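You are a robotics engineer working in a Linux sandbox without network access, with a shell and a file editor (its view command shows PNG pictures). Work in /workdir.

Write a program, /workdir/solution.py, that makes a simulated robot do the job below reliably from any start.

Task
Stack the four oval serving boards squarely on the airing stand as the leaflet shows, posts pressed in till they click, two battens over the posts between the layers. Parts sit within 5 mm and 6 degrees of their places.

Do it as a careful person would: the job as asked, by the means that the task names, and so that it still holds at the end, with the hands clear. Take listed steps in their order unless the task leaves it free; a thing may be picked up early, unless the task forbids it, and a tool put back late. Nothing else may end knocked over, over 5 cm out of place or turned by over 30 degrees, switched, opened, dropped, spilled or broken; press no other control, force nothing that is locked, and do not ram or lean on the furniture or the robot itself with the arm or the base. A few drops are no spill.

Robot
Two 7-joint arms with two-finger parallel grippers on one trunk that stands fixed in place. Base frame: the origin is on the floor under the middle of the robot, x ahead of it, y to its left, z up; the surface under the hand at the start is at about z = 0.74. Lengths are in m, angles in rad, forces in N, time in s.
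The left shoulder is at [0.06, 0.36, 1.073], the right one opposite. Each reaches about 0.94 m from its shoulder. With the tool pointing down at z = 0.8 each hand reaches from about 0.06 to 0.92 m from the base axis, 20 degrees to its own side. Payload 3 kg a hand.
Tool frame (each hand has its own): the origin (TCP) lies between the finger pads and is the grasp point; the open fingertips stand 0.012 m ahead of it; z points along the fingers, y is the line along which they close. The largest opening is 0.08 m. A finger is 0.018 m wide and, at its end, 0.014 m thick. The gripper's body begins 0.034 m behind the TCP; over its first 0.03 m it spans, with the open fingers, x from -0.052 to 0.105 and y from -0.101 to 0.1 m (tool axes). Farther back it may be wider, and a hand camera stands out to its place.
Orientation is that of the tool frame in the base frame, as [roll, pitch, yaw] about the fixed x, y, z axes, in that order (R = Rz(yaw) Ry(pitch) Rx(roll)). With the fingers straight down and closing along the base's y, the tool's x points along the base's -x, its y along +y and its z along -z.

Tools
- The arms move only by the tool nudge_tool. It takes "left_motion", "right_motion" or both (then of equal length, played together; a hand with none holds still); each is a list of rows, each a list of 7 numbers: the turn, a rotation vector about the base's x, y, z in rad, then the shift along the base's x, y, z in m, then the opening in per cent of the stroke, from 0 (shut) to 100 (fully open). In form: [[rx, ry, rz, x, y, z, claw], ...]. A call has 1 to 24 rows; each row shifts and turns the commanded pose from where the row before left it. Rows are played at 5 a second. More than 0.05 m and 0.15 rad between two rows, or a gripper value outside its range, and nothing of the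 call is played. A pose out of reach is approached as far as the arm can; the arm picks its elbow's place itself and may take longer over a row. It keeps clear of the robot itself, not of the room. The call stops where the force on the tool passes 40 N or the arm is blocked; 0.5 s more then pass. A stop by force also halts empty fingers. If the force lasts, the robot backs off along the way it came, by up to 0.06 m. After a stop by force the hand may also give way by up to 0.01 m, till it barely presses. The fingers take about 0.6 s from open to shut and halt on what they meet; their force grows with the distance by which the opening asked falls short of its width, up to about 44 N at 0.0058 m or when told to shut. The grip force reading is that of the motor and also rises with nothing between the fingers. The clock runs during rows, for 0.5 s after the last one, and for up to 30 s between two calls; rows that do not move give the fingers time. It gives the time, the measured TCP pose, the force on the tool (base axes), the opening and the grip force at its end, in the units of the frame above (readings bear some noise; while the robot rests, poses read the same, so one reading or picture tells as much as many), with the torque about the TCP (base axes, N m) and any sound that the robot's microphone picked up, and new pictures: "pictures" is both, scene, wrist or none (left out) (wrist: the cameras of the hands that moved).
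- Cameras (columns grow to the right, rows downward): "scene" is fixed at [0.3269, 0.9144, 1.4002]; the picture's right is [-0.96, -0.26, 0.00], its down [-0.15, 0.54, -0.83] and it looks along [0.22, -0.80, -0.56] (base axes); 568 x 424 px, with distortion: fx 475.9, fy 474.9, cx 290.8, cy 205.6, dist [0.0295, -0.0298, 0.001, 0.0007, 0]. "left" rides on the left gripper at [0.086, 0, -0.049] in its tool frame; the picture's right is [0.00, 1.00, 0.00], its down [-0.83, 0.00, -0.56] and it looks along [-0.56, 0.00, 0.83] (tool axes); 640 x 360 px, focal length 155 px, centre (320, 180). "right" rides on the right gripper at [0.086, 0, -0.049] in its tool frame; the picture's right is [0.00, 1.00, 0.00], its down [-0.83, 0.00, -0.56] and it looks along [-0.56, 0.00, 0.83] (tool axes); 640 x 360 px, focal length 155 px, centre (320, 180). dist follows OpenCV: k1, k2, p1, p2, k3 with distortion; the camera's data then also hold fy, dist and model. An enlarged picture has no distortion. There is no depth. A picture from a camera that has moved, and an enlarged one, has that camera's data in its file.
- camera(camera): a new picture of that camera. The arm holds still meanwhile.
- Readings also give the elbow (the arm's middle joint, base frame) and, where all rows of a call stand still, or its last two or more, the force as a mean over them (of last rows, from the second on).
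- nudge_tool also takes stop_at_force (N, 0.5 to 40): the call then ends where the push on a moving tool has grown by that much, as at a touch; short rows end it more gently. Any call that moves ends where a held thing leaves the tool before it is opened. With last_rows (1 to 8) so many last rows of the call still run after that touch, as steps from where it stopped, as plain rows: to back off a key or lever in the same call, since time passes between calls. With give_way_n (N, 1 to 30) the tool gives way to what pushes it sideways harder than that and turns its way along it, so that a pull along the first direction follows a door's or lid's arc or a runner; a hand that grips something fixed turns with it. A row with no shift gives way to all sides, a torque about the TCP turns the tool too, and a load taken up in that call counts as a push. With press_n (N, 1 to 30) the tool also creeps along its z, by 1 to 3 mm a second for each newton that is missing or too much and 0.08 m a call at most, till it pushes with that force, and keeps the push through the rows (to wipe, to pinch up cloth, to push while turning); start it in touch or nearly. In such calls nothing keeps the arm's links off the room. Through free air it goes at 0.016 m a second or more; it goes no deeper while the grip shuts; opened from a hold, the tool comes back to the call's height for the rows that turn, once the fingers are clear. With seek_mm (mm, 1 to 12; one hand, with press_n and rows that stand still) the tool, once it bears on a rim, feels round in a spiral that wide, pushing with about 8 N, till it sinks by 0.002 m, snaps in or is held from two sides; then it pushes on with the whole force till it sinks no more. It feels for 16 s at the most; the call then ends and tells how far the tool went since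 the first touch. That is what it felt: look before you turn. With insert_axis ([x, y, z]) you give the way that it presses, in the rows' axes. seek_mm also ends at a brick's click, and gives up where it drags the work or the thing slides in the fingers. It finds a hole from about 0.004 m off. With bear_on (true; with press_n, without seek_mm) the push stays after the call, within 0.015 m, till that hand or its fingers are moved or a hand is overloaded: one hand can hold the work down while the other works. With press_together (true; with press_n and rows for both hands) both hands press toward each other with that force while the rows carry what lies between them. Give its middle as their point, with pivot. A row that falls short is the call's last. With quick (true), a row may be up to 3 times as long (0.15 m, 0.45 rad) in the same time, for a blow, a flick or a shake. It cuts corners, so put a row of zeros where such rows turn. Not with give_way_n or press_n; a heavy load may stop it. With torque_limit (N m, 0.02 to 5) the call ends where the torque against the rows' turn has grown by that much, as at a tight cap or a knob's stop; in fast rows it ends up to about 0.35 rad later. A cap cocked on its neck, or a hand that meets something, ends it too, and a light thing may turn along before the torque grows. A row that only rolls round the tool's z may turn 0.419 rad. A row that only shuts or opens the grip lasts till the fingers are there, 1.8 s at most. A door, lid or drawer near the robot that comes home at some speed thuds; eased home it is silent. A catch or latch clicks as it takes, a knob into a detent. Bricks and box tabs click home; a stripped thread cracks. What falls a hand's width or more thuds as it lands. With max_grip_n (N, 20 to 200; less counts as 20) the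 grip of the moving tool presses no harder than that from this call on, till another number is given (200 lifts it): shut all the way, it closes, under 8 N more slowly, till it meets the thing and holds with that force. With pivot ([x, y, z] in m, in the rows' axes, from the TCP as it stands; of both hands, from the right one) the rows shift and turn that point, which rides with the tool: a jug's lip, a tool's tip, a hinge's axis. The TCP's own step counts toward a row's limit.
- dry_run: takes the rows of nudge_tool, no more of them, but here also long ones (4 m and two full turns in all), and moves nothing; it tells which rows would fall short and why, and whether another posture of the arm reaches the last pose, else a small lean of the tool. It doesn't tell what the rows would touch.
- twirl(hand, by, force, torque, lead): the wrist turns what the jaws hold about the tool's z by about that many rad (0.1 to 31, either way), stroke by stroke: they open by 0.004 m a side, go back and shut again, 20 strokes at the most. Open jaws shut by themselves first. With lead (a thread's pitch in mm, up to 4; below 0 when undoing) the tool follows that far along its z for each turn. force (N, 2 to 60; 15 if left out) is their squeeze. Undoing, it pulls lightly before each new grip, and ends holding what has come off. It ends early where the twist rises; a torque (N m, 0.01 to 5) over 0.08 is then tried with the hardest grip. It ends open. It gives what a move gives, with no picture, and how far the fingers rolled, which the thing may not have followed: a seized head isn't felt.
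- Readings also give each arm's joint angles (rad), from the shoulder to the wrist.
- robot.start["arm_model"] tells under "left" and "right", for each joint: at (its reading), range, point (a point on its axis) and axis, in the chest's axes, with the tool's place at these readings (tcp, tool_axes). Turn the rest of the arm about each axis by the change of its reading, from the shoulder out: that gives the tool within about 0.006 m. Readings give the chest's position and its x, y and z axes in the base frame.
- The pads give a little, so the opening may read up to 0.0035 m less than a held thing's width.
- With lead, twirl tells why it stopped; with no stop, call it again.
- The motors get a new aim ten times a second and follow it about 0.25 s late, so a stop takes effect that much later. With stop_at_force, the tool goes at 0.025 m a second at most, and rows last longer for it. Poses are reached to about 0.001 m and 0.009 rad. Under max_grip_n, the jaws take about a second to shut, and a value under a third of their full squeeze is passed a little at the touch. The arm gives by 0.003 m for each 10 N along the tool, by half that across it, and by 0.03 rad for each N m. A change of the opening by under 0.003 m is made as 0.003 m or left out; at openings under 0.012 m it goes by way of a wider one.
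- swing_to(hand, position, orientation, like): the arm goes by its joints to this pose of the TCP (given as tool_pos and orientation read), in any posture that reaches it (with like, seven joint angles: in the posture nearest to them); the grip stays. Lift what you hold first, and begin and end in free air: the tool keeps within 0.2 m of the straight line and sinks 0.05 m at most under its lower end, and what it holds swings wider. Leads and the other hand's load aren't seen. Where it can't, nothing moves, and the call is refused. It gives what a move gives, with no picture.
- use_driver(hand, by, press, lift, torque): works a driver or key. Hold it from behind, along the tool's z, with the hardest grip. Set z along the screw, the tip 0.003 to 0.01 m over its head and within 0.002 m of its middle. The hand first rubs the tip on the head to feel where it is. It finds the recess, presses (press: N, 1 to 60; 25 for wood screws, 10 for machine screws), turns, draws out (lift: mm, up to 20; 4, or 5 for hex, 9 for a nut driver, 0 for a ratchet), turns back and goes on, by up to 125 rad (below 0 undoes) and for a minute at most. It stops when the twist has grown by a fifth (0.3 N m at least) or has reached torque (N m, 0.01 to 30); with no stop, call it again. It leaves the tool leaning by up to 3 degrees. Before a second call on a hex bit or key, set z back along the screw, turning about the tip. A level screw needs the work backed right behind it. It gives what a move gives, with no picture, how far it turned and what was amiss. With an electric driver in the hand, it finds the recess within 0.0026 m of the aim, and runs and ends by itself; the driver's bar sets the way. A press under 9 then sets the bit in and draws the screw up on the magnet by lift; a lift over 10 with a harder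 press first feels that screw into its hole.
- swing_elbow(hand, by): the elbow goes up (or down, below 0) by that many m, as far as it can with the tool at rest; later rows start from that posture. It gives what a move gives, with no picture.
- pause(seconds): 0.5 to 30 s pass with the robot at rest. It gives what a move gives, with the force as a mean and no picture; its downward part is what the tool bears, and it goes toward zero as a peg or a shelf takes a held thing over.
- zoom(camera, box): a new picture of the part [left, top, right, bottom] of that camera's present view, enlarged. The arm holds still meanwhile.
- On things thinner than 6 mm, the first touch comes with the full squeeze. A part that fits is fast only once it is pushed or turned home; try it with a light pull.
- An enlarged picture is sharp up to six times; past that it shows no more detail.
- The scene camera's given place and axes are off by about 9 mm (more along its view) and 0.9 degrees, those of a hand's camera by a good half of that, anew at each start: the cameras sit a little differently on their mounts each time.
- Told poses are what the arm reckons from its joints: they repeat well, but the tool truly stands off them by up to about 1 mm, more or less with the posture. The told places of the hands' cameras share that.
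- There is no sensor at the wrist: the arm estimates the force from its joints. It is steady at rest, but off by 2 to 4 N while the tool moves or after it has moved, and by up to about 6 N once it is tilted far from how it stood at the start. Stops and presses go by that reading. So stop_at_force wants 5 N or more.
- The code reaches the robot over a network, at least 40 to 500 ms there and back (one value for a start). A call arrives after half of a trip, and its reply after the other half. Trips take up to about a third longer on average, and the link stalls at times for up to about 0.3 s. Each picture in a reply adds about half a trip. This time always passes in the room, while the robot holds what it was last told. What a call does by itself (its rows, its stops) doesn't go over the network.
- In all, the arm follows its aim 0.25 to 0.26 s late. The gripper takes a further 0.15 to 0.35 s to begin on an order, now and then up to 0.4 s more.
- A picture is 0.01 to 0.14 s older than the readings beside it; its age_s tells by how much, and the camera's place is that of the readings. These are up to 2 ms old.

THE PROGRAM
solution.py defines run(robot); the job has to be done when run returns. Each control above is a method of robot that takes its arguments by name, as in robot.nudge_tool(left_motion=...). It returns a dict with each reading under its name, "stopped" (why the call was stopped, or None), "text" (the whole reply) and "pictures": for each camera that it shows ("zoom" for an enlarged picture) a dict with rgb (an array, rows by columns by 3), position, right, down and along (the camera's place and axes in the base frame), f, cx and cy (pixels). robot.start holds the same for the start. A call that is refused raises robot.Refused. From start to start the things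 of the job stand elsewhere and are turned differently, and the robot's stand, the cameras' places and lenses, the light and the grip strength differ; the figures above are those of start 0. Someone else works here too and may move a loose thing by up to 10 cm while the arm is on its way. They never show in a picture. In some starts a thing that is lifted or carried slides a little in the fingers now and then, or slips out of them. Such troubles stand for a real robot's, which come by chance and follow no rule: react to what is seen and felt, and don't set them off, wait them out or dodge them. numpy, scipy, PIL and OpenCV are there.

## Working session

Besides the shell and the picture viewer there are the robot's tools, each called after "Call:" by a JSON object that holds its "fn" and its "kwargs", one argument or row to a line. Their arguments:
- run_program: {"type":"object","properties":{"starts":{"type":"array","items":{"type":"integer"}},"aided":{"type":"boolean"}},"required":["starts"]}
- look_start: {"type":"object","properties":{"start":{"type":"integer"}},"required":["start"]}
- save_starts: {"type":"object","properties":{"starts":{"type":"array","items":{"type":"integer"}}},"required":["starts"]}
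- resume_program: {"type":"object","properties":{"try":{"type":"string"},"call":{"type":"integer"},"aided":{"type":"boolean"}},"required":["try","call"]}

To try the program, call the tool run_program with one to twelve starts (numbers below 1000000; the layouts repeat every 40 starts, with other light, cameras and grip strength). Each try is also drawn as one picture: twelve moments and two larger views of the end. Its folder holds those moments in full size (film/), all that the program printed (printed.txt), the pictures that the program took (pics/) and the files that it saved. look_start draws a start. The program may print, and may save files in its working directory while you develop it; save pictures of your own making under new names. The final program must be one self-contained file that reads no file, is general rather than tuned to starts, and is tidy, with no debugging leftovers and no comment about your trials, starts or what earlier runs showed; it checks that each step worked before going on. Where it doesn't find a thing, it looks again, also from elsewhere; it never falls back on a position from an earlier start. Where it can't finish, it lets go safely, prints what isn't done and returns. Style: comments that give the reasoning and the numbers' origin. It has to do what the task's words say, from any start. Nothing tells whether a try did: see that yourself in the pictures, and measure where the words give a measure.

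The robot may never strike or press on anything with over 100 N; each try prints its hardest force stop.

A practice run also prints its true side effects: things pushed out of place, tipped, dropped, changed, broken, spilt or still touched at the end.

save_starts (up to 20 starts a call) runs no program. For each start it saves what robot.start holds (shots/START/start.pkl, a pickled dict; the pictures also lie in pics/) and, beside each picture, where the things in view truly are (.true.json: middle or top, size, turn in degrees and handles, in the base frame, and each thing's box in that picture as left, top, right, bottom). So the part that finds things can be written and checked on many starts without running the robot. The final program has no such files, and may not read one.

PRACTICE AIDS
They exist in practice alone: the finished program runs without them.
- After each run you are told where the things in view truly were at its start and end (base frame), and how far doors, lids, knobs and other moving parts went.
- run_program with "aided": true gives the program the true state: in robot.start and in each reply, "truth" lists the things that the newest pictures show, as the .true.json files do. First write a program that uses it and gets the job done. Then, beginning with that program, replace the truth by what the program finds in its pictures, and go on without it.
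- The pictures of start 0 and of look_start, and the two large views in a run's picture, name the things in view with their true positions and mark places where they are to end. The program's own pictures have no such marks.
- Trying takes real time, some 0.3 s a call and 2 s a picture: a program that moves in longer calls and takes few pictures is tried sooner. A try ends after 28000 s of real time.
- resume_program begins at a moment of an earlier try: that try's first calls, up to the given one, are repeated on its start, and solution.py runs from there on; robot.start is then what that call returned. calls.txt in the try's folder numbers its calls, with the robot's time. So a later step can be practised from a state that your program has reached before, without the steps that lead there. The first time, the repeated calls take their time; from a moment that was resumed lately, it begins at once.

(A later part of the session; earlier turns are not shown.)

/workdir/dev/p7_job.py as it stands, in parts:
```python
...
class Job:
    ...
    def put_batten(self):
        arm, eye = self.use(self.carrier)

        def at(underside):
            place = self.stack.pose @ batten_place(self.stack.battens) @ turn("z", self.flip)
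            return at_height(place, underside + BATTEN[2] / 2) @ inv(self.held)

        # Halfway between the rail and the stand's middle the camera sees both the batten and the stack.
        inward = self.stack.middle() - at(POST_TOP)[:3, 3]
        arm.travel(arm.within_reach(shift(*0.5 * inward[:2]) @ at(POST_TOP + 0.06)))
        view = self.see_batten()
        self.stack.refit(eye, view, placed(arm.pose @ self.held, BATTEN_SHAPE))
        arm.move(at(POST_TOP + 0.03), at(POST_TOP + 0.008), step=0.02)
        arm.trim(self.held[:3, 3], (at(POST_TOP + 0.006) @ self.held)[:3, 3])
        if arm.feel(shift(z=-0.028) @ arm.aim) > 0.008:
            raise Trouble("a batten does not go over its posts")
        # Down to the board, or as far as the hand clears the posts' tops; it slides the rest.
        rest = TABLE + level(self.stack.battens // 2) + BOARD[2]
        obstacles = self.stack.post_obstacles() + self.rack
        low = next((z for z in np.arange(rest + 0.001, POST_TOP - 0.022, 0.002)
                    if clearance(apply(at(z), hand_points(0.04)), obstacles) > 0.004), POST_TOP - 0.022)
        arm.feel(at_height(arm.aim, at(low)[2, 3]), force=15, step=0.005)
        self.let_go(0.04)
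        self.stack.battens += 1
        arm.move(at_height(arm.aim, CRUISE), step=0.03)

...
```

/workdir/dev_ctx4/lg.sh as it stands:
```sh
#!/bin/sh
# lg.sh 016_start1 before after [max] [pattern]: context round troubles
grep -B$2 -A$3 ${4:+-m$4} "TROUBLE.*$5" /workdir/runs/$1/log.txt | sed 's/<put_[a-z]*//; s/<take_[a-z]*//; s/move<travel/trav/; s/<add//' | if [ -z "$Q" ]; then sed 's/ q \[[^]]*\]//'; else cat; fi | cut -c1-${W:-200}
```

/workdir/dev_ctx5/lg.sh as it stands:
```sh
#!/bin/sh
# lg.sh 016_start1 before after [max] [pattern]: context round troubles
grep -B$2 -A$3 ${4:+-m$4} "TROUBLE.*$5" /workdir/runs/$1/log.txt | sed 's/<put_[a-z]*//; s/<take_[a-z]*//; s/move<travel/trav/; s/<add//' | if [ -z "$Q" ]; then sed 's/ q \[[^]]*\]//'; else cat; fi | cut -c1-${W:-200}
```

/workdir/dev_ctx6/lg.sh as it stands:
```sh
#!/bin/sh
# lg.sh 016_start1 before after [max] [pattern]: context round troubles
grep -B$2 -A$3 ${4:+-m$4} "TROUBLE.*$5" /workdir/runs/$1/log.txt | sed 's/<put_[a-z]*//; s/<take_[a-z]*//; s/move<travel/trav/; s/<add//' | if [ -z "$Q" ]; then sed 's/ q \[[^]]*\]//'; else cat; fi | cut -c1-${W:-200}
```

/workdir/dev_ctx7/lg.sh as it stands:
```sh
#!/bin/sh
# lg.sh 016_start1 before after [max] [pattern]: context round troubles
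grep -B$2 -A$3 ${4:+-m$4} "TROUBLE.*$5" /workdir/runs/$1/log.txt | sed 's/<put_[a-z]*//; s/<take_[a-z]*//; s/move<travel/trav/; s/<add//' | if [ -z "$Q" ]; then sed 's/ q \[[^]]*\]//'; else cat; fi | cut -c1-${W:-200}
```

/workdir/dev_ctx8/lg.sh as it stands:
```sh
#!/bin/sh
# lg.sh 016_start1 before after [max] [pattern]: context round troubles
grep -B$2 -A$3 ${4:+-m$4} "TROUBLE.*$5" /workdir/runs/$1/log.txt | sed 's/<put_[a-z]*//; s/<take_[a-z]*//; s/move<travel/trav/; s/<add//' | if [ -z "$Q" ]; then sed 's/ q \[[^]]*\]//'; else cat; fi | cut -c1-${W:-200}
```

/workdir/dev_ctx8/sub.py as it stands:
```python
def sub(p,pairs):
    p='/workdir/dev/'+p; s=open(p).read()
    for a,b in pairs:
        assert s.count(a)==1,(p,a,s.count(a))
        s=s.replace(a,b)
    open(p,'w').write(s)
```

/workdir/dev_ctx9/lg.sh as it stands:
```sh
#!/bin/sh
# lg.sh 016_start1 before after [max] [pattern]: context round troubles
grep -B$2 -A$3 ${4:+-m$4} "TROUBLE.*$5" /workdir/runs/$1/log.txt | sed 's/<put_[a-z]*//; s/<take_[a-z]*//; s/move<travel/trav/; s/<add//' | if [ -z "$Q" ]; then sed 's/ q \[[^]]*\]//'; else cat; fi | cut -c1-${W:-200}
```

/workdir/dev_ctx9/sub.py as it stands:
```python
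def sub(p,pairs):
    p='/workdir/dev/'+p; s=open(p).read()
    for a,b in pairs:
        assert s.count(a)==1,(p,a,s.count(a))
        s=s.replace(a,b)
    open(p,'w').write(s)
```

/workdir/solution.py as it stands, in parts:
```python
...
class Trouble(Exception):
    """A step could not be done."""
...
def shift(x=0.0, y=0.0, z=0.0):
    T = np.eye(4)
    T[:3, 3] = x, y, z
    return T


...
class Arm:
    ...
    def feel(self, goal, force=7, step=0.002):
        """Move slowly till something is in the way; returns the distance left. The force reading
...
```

```bash
cd /workdir && Q=1 W=420 sh dev/lg.sh 032_start28 3 6; echo; cat runs/033_start68/printed.txt; Q=1 W=420 sh dev/lg.sh 027_start28 1 0
```

```text
123.1 l 2 grip<close_on<lift_post p [0.8437, 0.2637, 0.887] F [0.3, -0.6, -0.9] op 0.0138 q [-0.0, 0.9, 0.2, 1.3, -0.1, 0.7, -0.1] 
124.4 l 3 move<lift_post p [0.8436, 0.2637, 0.9138] F [-0.7, -0.2, -0.5] op 0.0138 q [-0.0, 0.8, 0.2, 1.3, -0.1, 0.8, -0.1] 
125.8 l 13 move<carry_post p [0.827, 0.2605, 0.9578] F [1.0, -0.8, -1.0] op 0.0 q [-0.0, 0.7, 0.2, 1.4, -0.1, 0.8, -0.1] ['stopped in row 3 (left hand): the held thing left the tool; the commanded pose is now the measured one']
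TROUBLE the left arm was stopped on its way move<carry_post
126.8 l 2 grip<recover p [0.827, 0.2605, 0.9577] F [-0.3, -1.3, -2.7] op 0.0 q [-0.0, 0.7, 0.2, 1.4, -0.1, 0.8, -0.1] 
128.7 l 4 feel<recover 15 p [0.8267, 0.2604, 0.9903] F [0.6, 0.5, -2.1] op 0.0 q [-0.0, 0.7, 0.2, 1.4, -0.1, 0.8, -0.1] 
129.8 l 3 park<recover p [0.8266, 0.2608, 1.0903] F [1.0, -1.1, -1.1] op 0.0 q [-0.0, 0.6, 0.2, 1.2, -0.1, 1.1, -0.1] 
132.7 l SWING park<recover p [0.3792, 0.54, 1.1202] miss 0.8 op 0.0 q [-0.4, -0.6, -0.1, 2.5, -0.1, 1.2, -0.4] 
136.6 l 16 trav<look_round p [0.7342, 0.0889, 1.0568] F [0.5, -0.9, -1.1] op 0.0 q [0.1, 0.6, 0.5, 1.4, -0.6, 1.2, 1.6] 
   LOOK 22 left look_round<look_for_posts zoom 1.6
--
295.9 l 6 put_board p [0.6741, 0.1121, 0.8339] F [0.2, -1.2, -1.8] op 0.0801 q [0.7, 1.2, -0.2, 1.1, -0.8, 1.7, -2.2] 
298.8 l 11 feel 10 p [0.6705, 0.0709, 0.8353] F [0.9, 0.8, 2.6] op 0.0798 q [0.8, 1.3, -0.2, 0.8, -0.8, 1.8, -2.3] 
300.2 l 4 move p [0.6688, 0.0485, 0.8454] F [0.0, -1.0, -0.7] op 0.0798 q [0.8, 1.5, -0.2, 0.5, -0.8, 2.0, -2.4] ['left hand out of reach, approached as far as the arm can: row 4 (row 4: the arm is stretched; short by 0.009 m and 0.0 rad)']
TROUBLE the left arm was stopped on its way move
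306.5 l 15 feel<recover 15 p [0.6685, 0.0481, 0.99] F [0.5, -1.0, -0.2] op 0.0798 q [0.8, 1.1, -0.2, 0.8, -0.9, 2.0, -2.4] 
307.7 l 3 park<recover p [0.6652, 0.0508, 1.0895] F [1.0, 0.1, -1.1] op 0.0798 q [0.8, 1.0, -0.2, 0.7, -0.9, 2.1, -2.6] 
311.5 l SWING park<recover p [0.3794, 0.5404, 1.1199] miss 0.7 op 0.0798 q [-0.3, -0.6, -0.1, 2.5, -0.1, 1.2, -0.4] 
STEP squaring board 1
315.1 l 14 trav<go_over p [0.6716, 0.195, 1.016] F [-0.1, 0.3, -1.9] op 0.0798 q [-0.0, 0.4, 0.3, 1.6, 0.2, 1.3, 1.0] 
   LOOK 46 left see_top_board<square_board zoom 1.4
--
664.1 r 2 grip<close_on<lift_batten p [0.7322, -0.121, 0.7581] F [0.0, -0.8, 1.4] op 0.0255 q [0.1, 1.1, 0.4, 1.2, -0.8, 1.1, -0.8] 
666.3 r 8 move<lift_batten<lay_out_batten p [0.7316, -0.1213, 0.8245] F [0.0, 0.2, -1.3] op 0.0255 q [0.1, 1.0, 0.4, 1.3, -0.7, 1.2, -0.8] 
668.3 r 24 trav p [0.7315, -0.121, 1.0253] F [0.6, 1.7, -0.8] op 0.0 q [0.1, 0.7, 0.5, 1.2, -0.6, 1.5, -0.9] ['heard: thud', 'stopped in row 7 (right hand): the held thing left the tool; the commanded pose is now the measured one']
TROUBLE the right arm was stopped on its way trav
669.3 r 2 grip<recover p [0.7316, -0.1209, 1.0251] F [0.7, 1.4, -1.2] op 0.0 q [0.1, 0.7, 0.5, 1.2, -0.6, 1.5, -0.9] 
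670.3 r 2 park<recover p [0.7323, -0.1219, 1.0901] F [-1.0, -0.1, 1.0] op 0.0 q [0.1, 0.7, 0.5, 1.0, -0.6, 1.7, -1.0] 
673.5 r SWING park<recover p [0.3796, -0.5402, 1.1203] miss 0.5 op 0.0 q [-0.4, -0.6, -0.1, 2.5, -0.1, 1.2, -0.4] 
678.9 r 24 trav<go_over p [0.5341, 0.0126, 1.065] F [-2.4, 0.4, -1.1] op 0.0 q [0.4, 0.1, 0.3, 2.0, -0.4, 1.0, -1.8] 
680.7 r 6 trav<go_over p [0.5676, 0.1322, 1.0528] F [-0.7, -0.4, -0.1] op 0.0 q [0.5, 0.4, 0.4, 1.7, -0.5, 0.9, -2.3] 
   LOOK 72 right tidy_a_batten zoom 1.4

262.5 l 4 move p [0.6698, 0.0548, 0.8407] F [-0.2, -0.9, 0.9] op 0.0798 q [0.9, 1.6, -0.7, 0.5, -0.2, 1.9, -2.5] ['left hand out of reach, approached as far as the arm can: row 3 (row 3: the arm is stretched; short by 0.008 m and 0.0 rad)']
TROUBLE the left arm was stopped on its way move
--
491.5 l 6 move p [0.6677, 0.0391, 1.0723] F [0.1, 0.8, -0.4] op 0.0798 q [1.0, 1.3, -0.9, 0.4, -0.3, 2.1, -2.8] ['left hand out of reach, approached as far as the arm can: row 5 (row 5: the arm is stretched; short by 0.011 m and 0.0 rad)']
TROUBLE the left arm was stopped on its way move
--
609.0 r 7 move<<module><_run_code p [0.7254, -0.1632, 0.8416] F [0.1, -0.3, -0.1] op 0.0 q [0.1, 0.7, 0.3, 1.7, -1.1, 0.9, -0.3] ['stopped in row 4 (right hand): the held thing left the tool; the commanded pose is now the measured one']
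TROUBLE the right arm was stopped on its way move<<module><_run_code
--
779.6 r 8 feel<feel_down<close_on 7 p [0.7292, -0.1038, 0.7808] F [-0.6, 0.0, 0.0] op 0.0399 q [0.3, 1.0, 0.2, 1.3, -0.6, 1.1, -0.9] ['stopped in row 3 (right hand): touch']
TROUBLE the hand met something on the way down feel_down<close_on<lift_batten
--
808.8 r 8 feel<feel_down<close_on 7 p [0.7285, -0.1047, 0.7808] F [0.1, -0.7, 1.4] op 0.0399 q [0.1, 1.0, 0.4, 1.3, -0.8, 1.1, -0.8] ['stopped in row 2 (right hand): touch']
TROUBLE the hand met something on the way down feel_down<close_on<lift_batten
```

```bash
cd /workdir && python3 - <<'E'
exec(open('/workdir/dev/sub.py').read())
sub('p7_job.py',[
('''        if arm.feel(shift(z=-0.028) @ arm.aim) > 0.008:
            raise Trouble("a batten does not go over its posts")
''','''        if arm.feel(shift(z=-0.028) @ arm.aim) > 0.008:
            # The stand may have been moved; if a second look does not help, the grip is to blame.
            raise (BadGrip if self.troubled else Trouble)("a batten does not go over its posts")
''')])
E
cat dev/p[0-9]_*.py > solution.py && python3 -m py_compile solution.py && awk 'length>120{print FNR": "$0}' solution.py; wc -l solution.py; grep -n -i "open(\|pickle\|debug\|trial\|run 0\|start [0-9]\|truth" solution.py; md5sum solution.py
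```

```text
1842 solution.py
89bb89099bfa4889cf079d1bf899dd4f  solution.py
```

Call:
{"fn": "run_program", "kwargs": {
  "starts": [87,88,89,90,92,93,94,95,96,97,98,99]
}}

```text
start 87: the program ran to its end; ended at 919 s after 480 calls; force stops 0; side effects: none; picture: runs/039_start87/film.png
truly, at the start (base frame, m): airing stand middle [0.62, 0.054, 0.761], turned -95.0 degrees; oval serving board middle [0.49, 0.452, 0.832], turned -96.0 degrees; spacer batten middle [0.415, -0.201, 0.75], turned -160.0 degrees; spacer batten middle [0.522, -0.255, 0.75], turned -168.0 degrees; oval serving board middle [0.548, 0.446, 0.832], turned -96.0 degrees; spacer batten middle [0.615, -0.252, 0.75], turned 179.0 degrees; spacer batten middle [0.672, -0.207, 0.75], turned 180.0 degrees; oval serving board middle [0.606, 0.44, 0.832], turned -96.0 degrees; spacer batten middle [0.727, -0.279, 0.75], turned 7.0 degrees; spacer batten middle [0.798, -0.232, 0.75], turned 175.0 degrees; oval serving board middle [0.663, 0.434, 0.832], turned -96.0 degrees; corner post middle [0.79, 0.136, 0.826], turned 88.0 degrees; corner post middle [0.788, 0.086, 0.826], turned 88.0 degrees; corner post middle [0.787, 0.036, 0.826], turned 88.0 degrees; corner post middle [0.786, -0.014, 0.826], turned 88.0 degrees; glass tube middle [0.595, -0.455, 0.818], turned 90.0 degrees
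truly, at the end (base frame, m): airing stand middle [0.619, 0.054, 0.761], turned -94.0 degrees; oval serving board middle [0.617, 0.054, 0.791], turned 86.0 degrees; spacer batten middle [0.626, 0.139, 0.81], turned -95.0 degrees; spacer batten middle [0.613, -0.03, 0.81], turned 86.0 degrees; oval serving board middle [0.619, 0.055, 0.829], turned 86.0 degrees; spacer batten middle [0.626, 0.14, 0.848], turned 86.0 degrees; spacer batten middle [0.613, -0.03, 0.848], turned 85.0 degrees; oval serving board middle [0.619, 0.054, 0.867], turned 85.0 degrees; spacer batten middle [0.625, 0.139, 0.886], turned 86.0 degrees; spacer batten middle [0.612, -0.03, 0.886], turned 86.0 degrees; oval serving board middle [0.62, 0.053, 0.905], turned 86.0 degrees; corner post middle [0.539, 0.145, 0.847], turned 82.0 degrees; corner post middle [0.526, -0.024, 0.847], turned 66.0 degrees; corner post middle [0.712, 0.132, 0.847], turned 99.0 degrees; corner post middle [0.699, -0.037, 0.847], turned 86.0 degrees; glass tube middle [0.595, -0.455, 0.818], turned 90.0 degrees

start 88: the program ran to its end; ended at 991 s after 520 calls; force stops 0; side effects: none; picture: runs/039_start88/film.png
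truly, at the start (base frame, m): airing stand middle [0.661, 0.169, 0.761], turned -82.0 degrees; oval serving board middle [0.695, 0.511, 0.832], turned -104.0 degrees; spacer batten middle [0.537, -0.098, 0.75], turned 165.0 degrees; spacer batten middle [0.605, -0.121, 0.75], turned -180.0 degrees; oval serving board middle [0.751, 0.497, 0.832], turned -104.0 degrees; spacer batten middle [0.653, -0.131, 0.75], turned -180.0 degrees; spacer batten middle [0.728, -0.076, 0.75], turned 175.0 degrees; oval serving board middle [0.808, 0.483, 0.832], turned -104.0 degrees; spacer batten middle [0.798, -0.115, 0.75], turned -180.0 degrees; spacer batten middle [0.846, -0.11, 0.75], turned 179.0 degrees; oval serving board middle [0.864, 0.47, 0.832], turned -104.0 degrees; corner post middle [0.829, 0.26, 0.826], turned 90.0 degrees; corner post middle [0.829, 0.21, 0.826], turned 90.0 degrees; corner post middle [0.829, 0.16, 0.826], turned 90.0 degrees; corner post middle [0.829, 0.11, 0.826], turned 90.0 degrees; glass tube middle [0.645, -0.355, 0.818], turned 90.0 degrees
truly, at the end (base frame, m): airing stand middle [0.662, 0.169, 0.761], turned -82.0 degrees; oval serving board middle [0.662, 0.168, 0.791], turned 97.0 degrees; spacer batten middle [0.649, 0.253, 0.81], turned 98.0 degrees; spacer batten middle [0.675, 0.085, 0.81], turned 98.0 degrees; oval serving board middle [0.66, 0.17, 0.829], turned 99.0 degrees; spacer batten middle [0.649, 0.253, 0.848], turned 98.0 degrees; spacer batten middle [0.675, 0.086, 0.848], turned 98.0 degrees; oval serving board middle [0.661, 0.168, 0.867], turned 99.0 degrees; spacer batten middle [0.65, 0.254, 0.886], turned -82.0 degrees; spacer batten middle [0.674, 0.084, 0.886], turned -81.0 degrees; oval serving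 board middle [0.661, 0.168, 0.905], turned 98.0 degrees; corner post middle [0.564, 0.24, 0.847], turned 77.0 degrees; corner post middle [0.588, 0.072, 0.847], turned 76.0 degrees; corner post middle [0.735, 0.265, 0.847], turned 97.0 degrees; corner post middle [0.76, 0.097, 0.847], turned 84.0 degrees; tube rail middle [0.579, -0.62, 0.747], turned -89.0 degrees
batten 5: the hand met something on the way down

start 89: the program ran to its end; ended at 971 s after 503 calls; force stops 0; side effects: none; picture: runs/039_start89/film.png
truly, at the start (base frame, m): airing stand middle [0.607, 0.133, 0.761], turned -93.0 degrees; oval serving board middle [0.465, 0.459, 0.832], turned -86.0 degrees; spacer batten middle [0.457, -0.098, 0.75], turned 175.0 degrees; spacer batten middle [0.531, -0.168, 0.75], turned 170.0 degrees; oval serving board middle [0.523, 0.463, 0.832], turned -86.0 degrees; spacer batten middle [0.625, -0.202, 0.75], turned 179.0 degrees; spacer batten middle [0.692, -0.105, 0.75], turned -178.0 degrees; oval serving board middle [0.581, 0.466, 0.832], turned -86.0 degrees; spacer batten middle [0.747, -0.18, 0.75], turned -180.0 degrees; spacer batten middle [0.793, -0.115, 0.75], turned 2.0 degrees; oval serving board middle [0.639, 0.47, 0.832], turned -86.0 degrees; corner post middle [0.766, 0.231, 0.826], turned 95.0 degrees; corner post middle [0.771, 0.181, 0.826], turned 95.0 degrees; corner post middle [0.775, 0.131, 0.826], turned 95.0 degrees; corner post middle [0.779, 0.081, 0.826], turned 95.0 degrees; glass tube middle [0.595, -0.405, 0.818], turned 90.0 degrees
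truly, at the end (base frame, m): airing stand middle [0.607, 0.133, 0.761], turned -93.0 degrees; oval serving board middle [0.608, 0.13, 0.791], turned 87.0 degrees; spacer batten middle [0.612, 0.217, 0.81], turned -93.0 degrees; spacer batten middle [0.603, 0.048, 0.81], turned 87.0 degrees; oval serving board middle [0.607, 0.132, 0.829], turned 87.0 degrees; spacer batten middle [0.612, 0.217, 0.848], turned -93.0 degrees; spacer batten middle [0.604, 0.048, 0.848], turned 87.0 degrees; oval serving board middle [0.607, 0.132, 0.867], turned 87.0 degrees; spacer batten middle [0.611, 0.217, 0.886], turned -93.0 degrees; spacer batten middle [0.602, 0.047, 0.886], turned -93.0 degrees; oval serving board middle [0.605, 0.131, 0.905], turned 87.0 degrees; corner post middle [0.526, 0.222, 0.847], turned 91.0 degrees; corner post middle [0.516, 0.052, 0.847], turned 73.0 degrees; corner post middle [0.698, 0.213, 0.847], turned 94.0 degrees; corner post middle [0.689, 0.043, 0.847], turned 81.0 degrees; board holder middle [0.553, 0.464, 0.777], turned -86.0 degrees
batten 2: a batten is no longer where it was

start 90: the program ran to its end; ended at 980 s after 472 calls; force stops 0; side effects: none; picture: runs/039_start90/film.png
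truly, at the start (base frame, m): airing stand middle [0.58, 0.065, 0.761], turned -115.0 degrees; oval serving board middle [0.689, 0.431, 0.832], turned -110.0 degrees; spacer batten middle [0.436, -0.222, 0.75], turned -154.0 degrees; spacer batten middle [0.57, -0.213, 0.75], turned 177.0 degrees; oval serving board middle [0.743, 0.411, 0.832], turned -110.0 degrees; spacer batten middle [0.63, -0.206, 0.75], turned -175.0 degrees; spacer batten middle [0.695, -0.259, 0.75], turned -179.0 degrees; oval serving board middle [0.798, 0.39, 0.832], turned -110.0 degrees; spacer batten middle [0.748, -0.253, 0.75], turned -179.0 degrees; spacer batten middle [0.796, -0.22, 0.75], turned -180.0 degrees; oval serving board middle [0.852, 0.37, 0.832], turned -110.0 degrees; corner post middle [0.781, 0.161, 0.826], turned 87.0 degrees; corner post middle [0.779, 0.111, 0.826], turned 87.0 degrees; corner post middle [0.777, 0.061, 0.826], turned 87.0 degrees; corner post middle [0.775, 0.011, 0.826], turned 87.0 degrees; glass tube middle [0.595, -0.455, 0.818], turned 90.0 degrees
truly, at the end (base frame, m): airing stand middle [0.579, 0.066, 0.761], turned -115.0 degrees; oval serving board middle [0.579, 0.066, 0.791], turned 65.0 degrees; spacer batten middle [0.617, 0.143, 0.81], turned -115.0 degrees; spacer batten middle [0.545, -0.011, 0.81], turned 65.0 degrees; oval serving board middle [0.58, 0.067, 0.829], turned 67.0 degrees; spacer batten middle [0.616, 0.143, 0.848], turned 65.0 degrees; spacer batten middle [0.545, -0.011, 0.848], turned 65.0 degrees; oval serving board middle [0.58, 0.065, 0.867], turned 67.0 degrees; spacer batten middle [0.616, 0.143, 0.886], turned 65.0 degrees; spacer batten middle [0.545, -0.012, 0.886], turned -115.0 degrees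; oval serving board middle [0.58, 0.064, 0.905], turned 66.0 degrees; corner post middle [0.537, 0.179, 0.847], turned 84.0 degrees; corner post middle [0.465, 0.025, 0.847], turned 65.0 degrees; corner post middle [0.694, 0.106, 0.847], turned 95.0 degrees; corner post middle [0.622, -0.048, 0.847], turned 81.0 degrees; glass tube middle [0.595, -0.455, 0.818], turned 90.0 degrees

start 92: the program ran to its end; ended at 1023 s after 498 calls; force stops 0; side effects: none; picture: runs/039_start92/film.png
truly, at the start (base frame, m): airing stand middle [0.593, 0.101, 0.761], turned -111.0 degrees; oval serving board middle [0.644, 0.496, 0.832], turned -91.0 degrees; spacer batten middle [0.393, -0.154, 0.75], turned 165.0 degrees; spacer batten middle [0.532, -0.201, 0.75], turned -174.0 degrees; oval serving board middle [0.702, 0.495, 0.832], turned -91.0 degrees; spacer batten middle [0.622, -0.19, 0.75], turned 173.0 degrees; spacer batten middle [0.693, -0.173, 0.75], turned -180.0 degrees; oval serving board middle [0.76, 0.494, 0.832], turned -91.0 degrees; spacer batten middle [0.739, -0.17, 0.75], turned -180.0 degrees; spacer batten middle [0.783, -0.158, 0.75], turned 180.0 degrees; oval serving board middle [0.818, 0.493, 0.832], turned -91.0 degrees; corner post middle [0.777, 0.19, 0.826], turned 90.0 degrees; corner post middle [0.776, 0.14, 0.826], turned 90.0 degrees; corner post middle [0.776, 0.09, 0.826], turned 90.0 degrees; corner post middle [0.776, 0.04, 0.826], turned 90.0 degrees; post holder middle [0.776, 0.115, 0.751], turned -90.0 degrees
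truly, at the end (base frame, m): airing stand middle [0.592, 0.101, 0.761], turned -111.0 degrees; oval serving board middle [0.592, 0.101, 0.791], turned 70.0 degrees; spacer batten middle [0.622, 0.182, 0.81], turned -111.0 degrees; spacer batten middle [0.563, 0.022, 0.81], turned 69.0 degrees; oval serving board middle [0.592, 0.1, 0.829], turned 69.0 degrees; spacer batten middle [0.623, 0.182, 0.848], turned -111.0 degrees; spacer batten middle [0.563, 0.023, 0.848], turned -111.0 degrees; oval serving board middle [0.594, 0.101, 0.867], turned 70.0 degrees; spacer batten middle [0.622, 0.182, 0.886], turned 69.0 degrees; spacer batten middle [0.562, 0.021, 0.886], turned -110.0 degrees; oval serving board middle [0.594, 0.1, 0.905], turned 69.0 degrees; corner post middle [0.541, 0.212, 0.847], turned 88.0 degrees; corner post middle [0.481, 0.053, 0.847], turned 69.0 degrees; corner post middle [0.703, 0.15, 0.847], turned 87.0 degrees; corner post middle [0.643, -0.009, 0.847], turned 87.0 degrees; glass tube middle [0.595, -0.405, 0.818], turned 90.0 degrees
batten 3: the grip missed

start 93: the program ran to its end; ended at 997 s after 510 calls; force stops 0; side effects: none; picture: runs/039_start93/film.png
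truly, at the start (base frame, m): airing stand middle [0.654, 0.051, 0.761], turned -88.0 degrees; oval serving board middle [0.57, 0.396, 0.832], turned -92.0 degrees; spacer batten middle [0.535, -0.283, 0.75], turned 157.0 degrees; spacer batten middle [0.631, -0.202, 0.75], turned -179.0 degrees; oval serving board middle [0.628, 0.394, 0.832], turned -92.0 degrees; spacer batten middle [0.686, -0.295, 0.75], turned -180.0 degrees; spacer batten middle [0.732, -0.27, 0.75], turned 180.0 degrees; oval serving board middle [0.686, 0.392, 0.832], turned -92.0 degrees; spacer batten middle [0.777, -0.231, 0.75], turned 177.0 degrees; spacer batten middle [0.843, -0.259, 0.75], turned -174.0 degrees; oval serving board middle [0.744, 0.39, 0.832], turned -92.0 degrees; corner post middle [0.813, 0.15, 0.826], turned 90.0 degrees; corner post middle [0.813, 0.1, 0.826], turned 90.0 degrees; corner post middle [0.812, 0.05, 0.826], turned 90.0 degrees; corner post middle [0.812, 0.0, 0.826], turned 90.0 degrees; glass tube middle [0.645, -0.505, 0.818], turned 90.0 degrees
truly, at the end (base frame, m): airing stand middle [0.654, 0.051, 0.761], turned -88.0 degrees; oval serving board middle [0.653, 0.049, 0.791], turned 92.0 degrees; spacer batten middle [0.651, 0.137, 0.81], turned 92.0 degrees; spacer batten middle [0.659, -0.033, 0.81], turned 92.0 degrees; oval serving board middle [0.655, 0.052, 0.829], turned 92.0 degrees; spacer batten middle [0.651, 0.137, 0.848], turned 92.0 degrees; spacer batten middle [0.658, -0.033, 0.848], turned 93.0 degrees; oval serving board middle [0.653, 0.052, 0.867], turned 90.0 degrees; spacer batten middle [0.651, 0.136, 0.886], turned 92.0 degrees; spacer batten middle [0.657, -0.033, 0.886], turned 92.0 degrees; oval serving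 board middle [0.653, 0.052, 0.905], turned 90.0 degrees; corner post middle [0.564, 0.132, 0.847], turned 81.0 degrees; corner post middle [0.571, -0.038, 0.847], turned 67.0 degrees; corner post middle [0.737, 0.14, 0.847], turned 87.0 degrees; corner post middle [0.744, -0.03, 0.847], turned 75.0 degrees; pouring button middle [0.379, 0.685, 0.751], turned -90.0 degrees
post 3: a post has slid in the fingers
post 4: the left arm did not get through (stopped in row 1 (left hand): the held thing left the tool; the commanded pose is now the measured one)

start 94: the program ran to its end; ended at 1043 s after 501 calls; force stops 0; side effects: none; picture: runs/039_start94/film.png
truly, at the start (base frame, m): airing stand middle [0.604, 0.2, 0.761], turned -89.0 degrees; oval serving board middle [0.486, 0.62, 0.832], turned -117.0 degrees; spacer batten middle [0.398, -0.023, 0.75], turned 175.0 degrees; spacer batten middle [0.56, -0.113, 0.75], turned -172.0 degrees; oval serving board middle [0.538, 0.594, 0.832], turned -117.0 degrees; spacer batten middle [0.621, -0.075, 0.75], turned 178.0 degrees; spacer batten middle [0.694, -0.083, 0.75], turned 179.0 degrees; oval serving board middle [0.59, 0.568, 0.832], turned -117.0 degrees; spacer batten middle [0.739, -0.07, 0.75], turned -180.0 degrees; spacer batten middle [0.796, -0.07, 0.75], turned -180.0 degrees; oval serving board middle [0.642, 0.543, 0.832], turned -117.0 degrees; corner post middle [0.786, 0.232, 0.826], turned 88.0 degrees; corner post middle [0.784, 0.182, 0.826], turned 88.0 degrees; corner post middle [0.782, 0.132, 0.826], turned 88.0 degrees; corner post middle [0.781, 0.082, 0.826], turned 88.0 degrees; glass tube middle [0.595, -0.305, 0.818], turned 90.0 degrees
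truly, at the end (base frame, m): airing stand middle [0.603, 0.201, 0.761], turned -89.0 degrees; oval serving board middle [0.603, 0.201, 0.791], turned 90.0 degrees; spacer batten middle [0.603, 0.287, 0.81], turned -90.0 degrees; spacer batten middle [0.604, 0.117, 0.81], turned 90.0 degrees; oval serving board middle [0.601, 0.201, 0.829], turned 89.0 degrees; spacer batten middle [0.603, 0.287, 0.848], turned -90.0 degrees; spacer batten middle [0.604, 0.117, 0.848], turned 90.0 degrees; oval serving board middle [0.603, 0.201, 0.867], turned 90.0 degrees; spacer batten middle [0.602, 0.287, 0.886], turned 91.0 degrees; spacer batten middle [0.604, 0.117, 0.886], turned -89.0 degrees; oval serving board middle [0.603, 0.2, 0.905], turned 91.0 degrees; corner post middle [0.516, 0.286, 0.847], turned 95.0 degrees; corner post middle [0.517, 0.116, 0.847], turned 77.0 degrees; corner post middle [0.688, 0.287, 0.847], turned 98.0 degrees; corner post middle [0.69, 0.117, 0.847], turned 83.0 degrees; board holder middle [0.564, 0.581, 0.777], turned -117.0 degrees

start 95: the program ran to its end; ended at 833 s after 440 calls; force stops 0; side effects: none; picture: runs/039_start95/film.png
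truly, at the start (base frame, m): airing stand middle [0.585, 0.097, 0.761], turned -65.0 degrees; oval serving board middle [0.507, 0.453, 0.832], turned -95.0 degrees; spacer batten middle [0.507, -0.268, 0.75], turned 174.0 degrees; spacer batten middle [0.564, -0.2, 0.75], turned 179.0 degrees; oval serving board middle [0.564, 0.448, 0.832], turned -95.0 degrees; spacer batten middle [0.627, -0.214, 0.75], turned 176.0 degrees; spacer batten middle [0.688, -0.246, 0.75], turned -176.0 degrees; oval serving board middle [0.622, 0.442, 0.832], turned -95.0 degrees; spacer batten middle [0.74, -0.207, 0.75], turned -179.0 degrees; spacer batten middle [0.79, -0.155, 0.75], turned 1.0 degrees; oval serving board middle [0.68, 0.437, 0.832], turned -95.0 degrees; corner post middle [0.772, 0.162, 0.826], turned 91.0 degrees; corner post middle [0.773, 0.112, 0.826], turned 91.0 degrees; corner post middle [0.774, 0.062, 0.826], turned 91.0 degrees; corner post middle [0.774, 0.012, 0.826], turned 91.0 degrees; glass tube middle [0.595, -0.455, 0.818], turned 90.0 degrees
truly, at the end (base frame, m): airing stand middle [0.585, 0.098, 0.761], turned -65.0 degrees; oval serving board middle [0.583, 0.097, 0.791], turned 116.0 degrees; spacer batten middle [0.548, 0.176, 0.81], turned 116.0 degrees; spacer batten middle [0.622, 0.023, 0.81], turned 115.0 degrees; oval serving board middle [0.583, 0.098, 0.829], turned 115.0 degrees; spacer batten middle [0.547, 0.175, 0.848], turned 116.0 degrees; spacer batten middle [0.62, 0.022, 0.848], turned 116.0 degrees; oval serving board middle [0.583, 0.097, 0.867], turned 115.0 degrees; spacer batten middle [0.547, 0.175, 0.886], turned 115.0 degrees; spacer batten middle [0.622, 0.022, 0.886], turned -65.0 degrees; oval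 serving board middle [0.583, 0.098, 0.905], turned 115.0 degrees; corner post middle [0.47, 0.137, 0.847], turned 77.0 degrees; corner post middle [0.543, -0.016, 0.847], turned 67.0 degrees; corner post middle [0.626, 0.212, 0.847], turned 106.0 degrees; corner post middle [0.699, 0.058, 0.847], turned 95.0 degrees; glass tube middle [0.595, -0.455, 0.818], turned 90.0 degrees

start 96: the program ran to its end; ended at 849 s after 465 calls; force stops 0; side effects: none; picture: runs/039_start96/film.png
truly, at the start (base frame, m): airing stand middle [0.604, 0.107, 0.761], turned -85.0 degrees; oval serving board middle [0.651, 0.424, 0.832], turned -83.0 degrees; spacer batten middle [0.478, -0.141, 0.75], turned 165.0 degrees; spacer batten middle [0.557, -0.135, 0.75], turned -179.0 degrees; oval serving board middle [0.709, 0.431, 0.832], turned -83.0 degrees; spacer batten middle [0.618, -0.138, 0.75], turned 5.0 degrees; spacer batten middle [0.684, -0.154, 0.75], turned 178.0 degrees; oval serving board middle [0.766, 0.438, 0.832], turned -83.0 degrees; spacer batten middle [0.749, -0.163, 0.75], turned -180.0 degrees; spacer batten middle [0.796, -0.17, 0.75], turned -180.0 degrees; oval serving board middle [0.824, 0.445, 0.832], turned -83.0 degrees; corner post middle [0.78, 0.201, 0.826], turned 90.0 degrees; corner post middle [0.78, 0.151, 0.826], turned 90.0 degrees; corner post middle [0.78, 0.101, 0.826], turned 90.0 degrees; corner post middle [0.78, 0.051, 0.826], turned 90.0 degrees; glass tube middle [0.595, -0.405, 0.818], turned 90.0 degrees
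truly, at the end (base frame, m): airing stand middle [0.604, 0.106, 0.761], turned -84.0 degrees; oval serving board middle [0.605, 0.106, 0.791], turned 94.0 degrees; spacer batten middle [0.596, 0.19, 0.81], turned -84.0 degrees; spacer batten middle [0.613, 0.022, 0.81], turned -84.0 degrees; oval serving board middle [0.604, 0.106, 0.829], turned 96.0 degrees; spacer batten middle [0.613, 0.022, 0.886], turned -84.0 degrees; spacer batten middle [0.596, 0.192, 0.848], turned -84.0 degrees; oval serving board middle [0.606, 0.105, 0.867], turned 95.0 degrees; spacer batten middle [0.613, 0.023, 0.848], turned 96.0 degrees; spacer batten middle [0.596, 0.19, 0.886], turned -84.0 degrees; oval serving board middle [0.604, 0.105, 0.905], turned 96.0 degrees; corner post middle [0.509, 0.182, 0.847], turned 84.0 degrees; corner post middle [0.526, 0.013, 0.847], turned 68.0 degrees; corner post middle [0.681, 0.199, 0.847], turned 90.0 degrees; corner post middle [0.698, 0.03, 0.847], turned 92.0 degrees; glass tube middle [0.595, -0.405, 0.818], turned 90.0 degrees

start 97: the program ran to its end; ended at 825 s after 442 calls; force stops 0; side effects: none; picture: runs/039_start97/film.png
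truly, at the start (base frame, m): airing stand middle [0.571, 0.104, 0.761], turned -89.0 degrees; oval serving board middle [0.445, 0.55, 0.832], turned -117.0 degrees; spacer batten middle [0.43, -0.188, 0.75], turned -169.0 degrees; spacer batten middle [0.543, -0.143, 0.75], turned -166.0 degrees; oval serving board middle [0.497, 0.524, 0.832], turned -117.0 degrees; spacer batten middle [0.633, -0.213, 0.75], turned -179.0 degrees; spacer batten middle [0.69, -0.189, 0.75], turned -180.0 degrees; oval serving board middle [0.549, 0.499, 0.832], turned -117.0 degrees; spacer batten middle [0.739, -0.151, 0.75], turned -176.0 degrees; spacer batten middle [0.8, -0.168, 0.75], turned 178.0 degrees; oval serving board middle [0.601, 0.473, 0.832], turned -117.0 degrees; corner post middle [0.803, 0.322, 0.826], turned 69.0 degrees; corner post middle [0.785, 0.275, 0.826], turned 69.0 degrees; corner post middle [0.767, 0.228, 0.826], turned 69.0 degrees; corner post middle [0.749, 0.182, 0.826], turned 69.0 degrees; glass tube middle [0.595, -0.405, 0.818], turned 90.0 degrees
truly, at the end (base frame, m): airing stand middle [0.571, 0.104, 0.761], turned -89.0 degrees; oval serving board middle [0.569, 0.103, 0.791], turned 88.0 degrees; spacer batten middle [0.571, 0.189, 0.81], turned 91.0 degrees; spacer batten middle [0.573, 0.019, 0.81], turned -89.0 degrees; oval serving board middle [0.572, 0.104, 0.829], turned 91.0 degrees; spacer batten middle [0.571, 0.189, 0.848], turned 91.0 degrees; spacer batten middle [0.573, 0.018, 0.848], turned -89.0 degrees; oval serving board middle [0.571, 0.104, 0.867], turned 90.0 degrees; spacer batten middle [0.571, 0.188, 0.886], turned 91.0 degrees; spacer batten middle [0.573, 0.019, 0.886], turned -89.0 degrees;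 oval serving board middle [0.572, 0.102, 0.905], turned 89.0 degrees; corner post middle [0.483, 0.187, 0.847], turned 61.0 degrees; corner post middle [0.486, 0.017, 0.847], turned 44.0 degrees; corner post middle [0.656, 0.19, 0.847], turned 67.0 degrees; corner post middle [0.659, 0.02, 0.847], turned 71.0 degrees; board holder middle [0.524, 0.511, 0.777], turned -116.0 degrees

start 98: the program ran to its end; ended at 976 s after 454 calls; force stops 0; side effects: none; picture: runs/039_start98/film.png
truly, at the start (base frame, m): airing stand middle [0.64, 0.093, 0.761], turned -67.0 degrees; oval serving board middle [0.579, 0.46, 0.832], turned -95.0 degrees; spacer batten middle [0.454, -0.116, 0.75], turned 176.0 degrees; spacer batten middle [0.553, -0.205, 0.75], turned -153.0 degrees; oval serving board middle [0.637, 0.455, 0.832], turned -95.0 degrees; spacer batten middle [0.659, -0.18, 0.75], turned 1.0 degrees; spacer batten middle [0.711, -0.173, 0.75], turned 179.0 degrees; oval serving board middle [0.694, 0.45, 0.832], turned -95.0 degrees; spacer batten middle [0.792, -0.202, 0.75], turned -172.0 degrees; spacer batten middle [0.851, -0.244, 0.75], turned 179.0 degrees; oval serving board middle [0.752, 0.444, 0.832], turned -95.0 degrees; corner post middle [0.837, 0.201, 0.826], turned 91.0 degrees; corner post middle [0.837, 0.151, 0.826], turned 91.0 degrees; corner post middle [0.838, 0.101, 0.826], turned 91.0 degrees; corner post middle [0.839, 0.051, 0.826], turned 91.0 degrees; glass tube middle [0.645, -0.405, 0.818], turned 90.0 degrees
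truly, at the end (base frame, m): airing stand middle [0.64, 0.093, 0.761], turned -67.0 degrees; oval serving board middle [0.639, 0.093, 0.791], turned 112.0 degrees; spacer batten middle [0.606, 0.172, 0.81], turned -67.0 degrees; spacer batten middle [0.674, 0.016, 0.81], turned -67.0 degrees; oval serving board middle [0.641, 0.095, 0.829], turned 111.0 degrees; spacer batten middle [0.607, 0.173, 0.848], turned 113.0 degrees; spacer batten middle [0.673, 0.016, 0.848], turned 113.0 degrees; oval serving board middle [0.641, 0.092, 0.867], turned 110.0 degrees; spacer batten middle [0.607, 0.172, 0.886], turned 113.0 degrees; spacer batten middle [0.673, 0.016, 0.886], turned 113.0 degrees; oval serving board middle [0.639, 0.093, 0.905], turned 111.0 degrees; corner post middle [0.527, 0.138, 0.847], turned 79.0 degrees; corner post middle [0.593, -0.018, 0.847], turned 70.0 degrees; corner post middle [0.687, 0.205, 0.847], turned 91.0 degrees; corner post middle [0.753, 0.049, 0.847], turned 81.0 degrees; brass knob middle [0.564, -0.435, 0.752], turned 90.0 degrees

start 99: the program ran to its end; ended at 801 s after 430 calls; force stops 0; side effects: none; picture: runs/039_start99/film.png
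truly, at the start (base frame, m): airing stand middle [0.613, 0.131, 0.761], turned -96.0 degrees; oval serving board middle [0.698, 0.438, 0.832], turned -93.0 degrees; spacer batten middle [0.47, -0.124, 0.75], turned -12.0 degrees; spacer batten middle [0.554, -0.155, 0.75], turned -179.0 degrees; oval serving board middle [0.756, 0.435, 0.832], turned -93.0 degrees; spacer batten middle [0.621, -0.137, 0.75], turned 177.0 degrees; spacer batten middle [0.68, -0.114, 0.75], turned -173.0 degrees; oval serving board middle [0.814, 0.432, 0.832], turned -93.0 degrees; spacer batten middle [0.742, -0.185, 0.75], turned -177.0 degrees; spacer batten middle [0.796, -0.2, 0.75], turned -179.0 degrees; oval serving board middle [0.871, 0.429, 0.832], turned -93.0 degrees; corner post middle [0.777, 0.14, 0.826], turned 88.0 degrees; corner post middle [0.776, 0.09, 0.826], turned 88.0 degrees; corner post middle [0.774, 0.04, 0.826], turned 88.0 degrees; corner post middle [0.772, -0.01, 0.826], turned 88.0 degrees; glass tube middle [0.595, -0.405, 0.818], turned 90.0 degrees
truly, at the end (base frame, m): airing stand middle [0.613, 0.131, 0.761], turned -96.0 degrees; oval serving board middle [0.611, 0.131, 0.791], turned 83.0 degrees; spacer batten middle [0.62, 0.215, 0.81], turned 84.0 degrees; spacer batten middle [0.605, 0.047, 0.81], turned 84.0 degrees; oval serving board middle [0.615, 0.13, 0.829], turned 84.0 degrees; spacer batten middle [0.621, 0.215, 0.848], turned -96.0 degrees; spacer batten middle [0.605, 0.046, 0.848], turned 85.0 degrees; oval serving board middle [0.614, 0.129, 0.867], turned 85.0 degrees; spacer batten middle [0.621, 0.215, 0.886], turned 84.0 degrees; spacer batten middle [0.605, 0.046, 0.886], turned -96.0 degrees; oval serving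 board middle [0.612, 0.13, 0.905], turned 84.0 degrees; corner post middle [0.535, 0.224, 0.847], turned 90.0 degrees; corner post middle [0.518, 0.054, 0.847], turned 72.0 degrees; corner post middle [0.707, 0.207, 0.847], turned 104.0 degrees; corner post middle [0.691, 0.038, 0.847], turned 91.0 degrees; glass tube middle [0.595, -0.405, 0.818], turned 90.0 degrees
```

View /workdir/runs/039_start93/film.png

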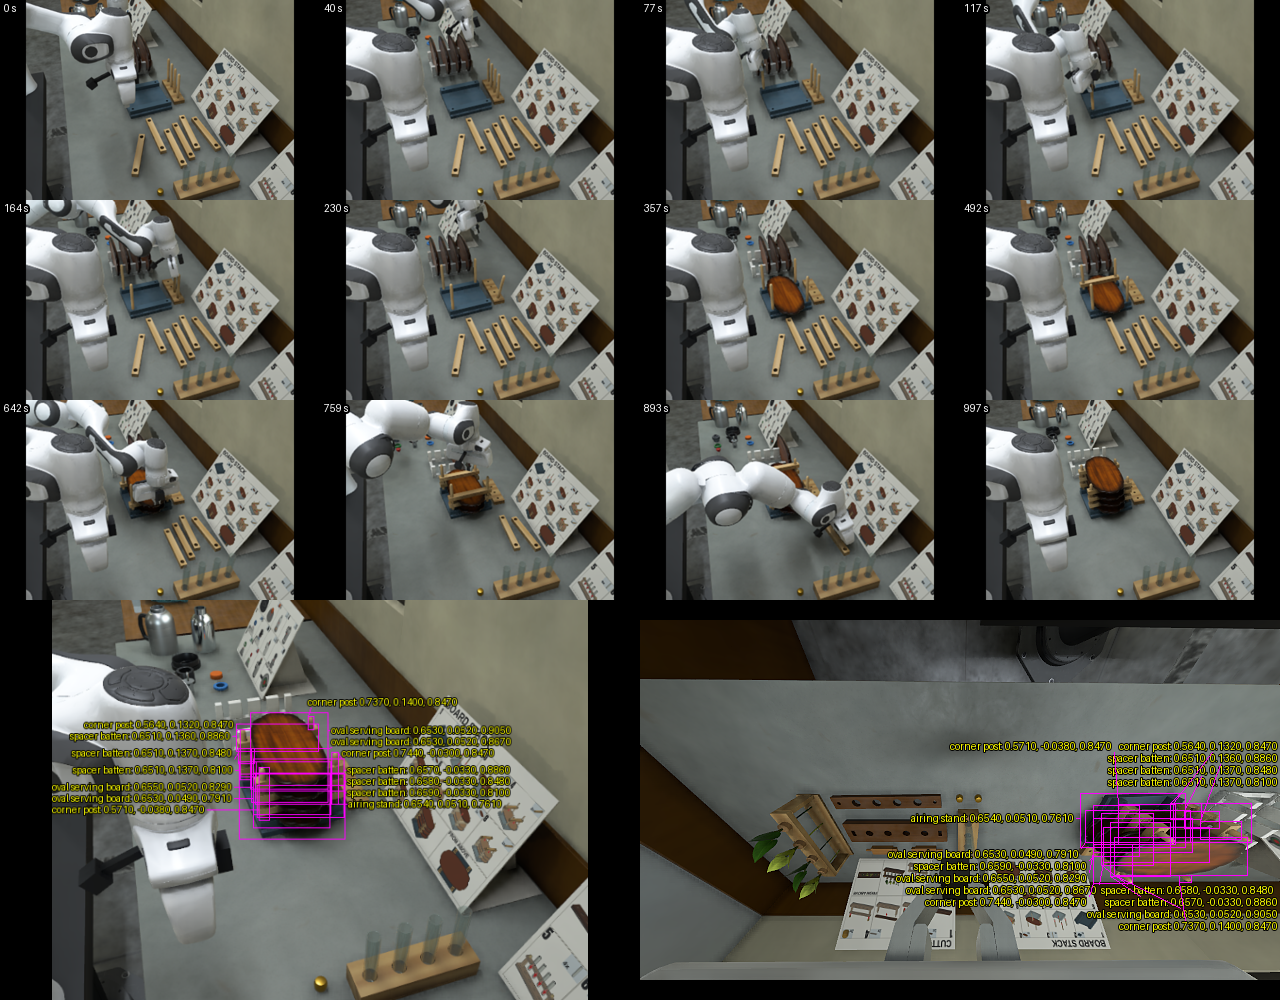

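```bash
cd /workdir; md5sum solution.py runs/039_start87/solution.py; ls runs/039_start88; head -5 runs/039_start88/calls.txt | cut -c1-250; grep -l -i "leant\|thud" runs/039_start*/calls.txt runs/039_start*/printed.txt; for s in 87 88 89 90 92 93 94 95 96 97 98 99; do echo "$s: $(cat runs/039_start$s/printed.txt | cut -c1-100 | tr '\n' '|')"; done
```

```text
89bb89099bfa4889cf079d1bf899dd4f  solution.py
89bb89099bfa4889cf079d1bf899dd4f  runs/039_start87/solution.py
calls.txt
film
film.png
pics
printed.txt
solution.py
1 1.0 s nudge_tool
2 3.2 s swing_to
3 5.8 s nudge_tool
4 5.9 s camera
5 8.1 s nudge_tool
87: 
88: batten 5: the hand met something on the way down|
89: batten 2: a batten is no longer where it was|
90: 
92: batten 3: the grip missed|
93: post 3: a post has slid in the fingers|post 4: the left arm did not get through (stopped in row 1 (left hand): the held thing left the tool|
94: 
95: 
96: 
97: 
98: 
99: 
```

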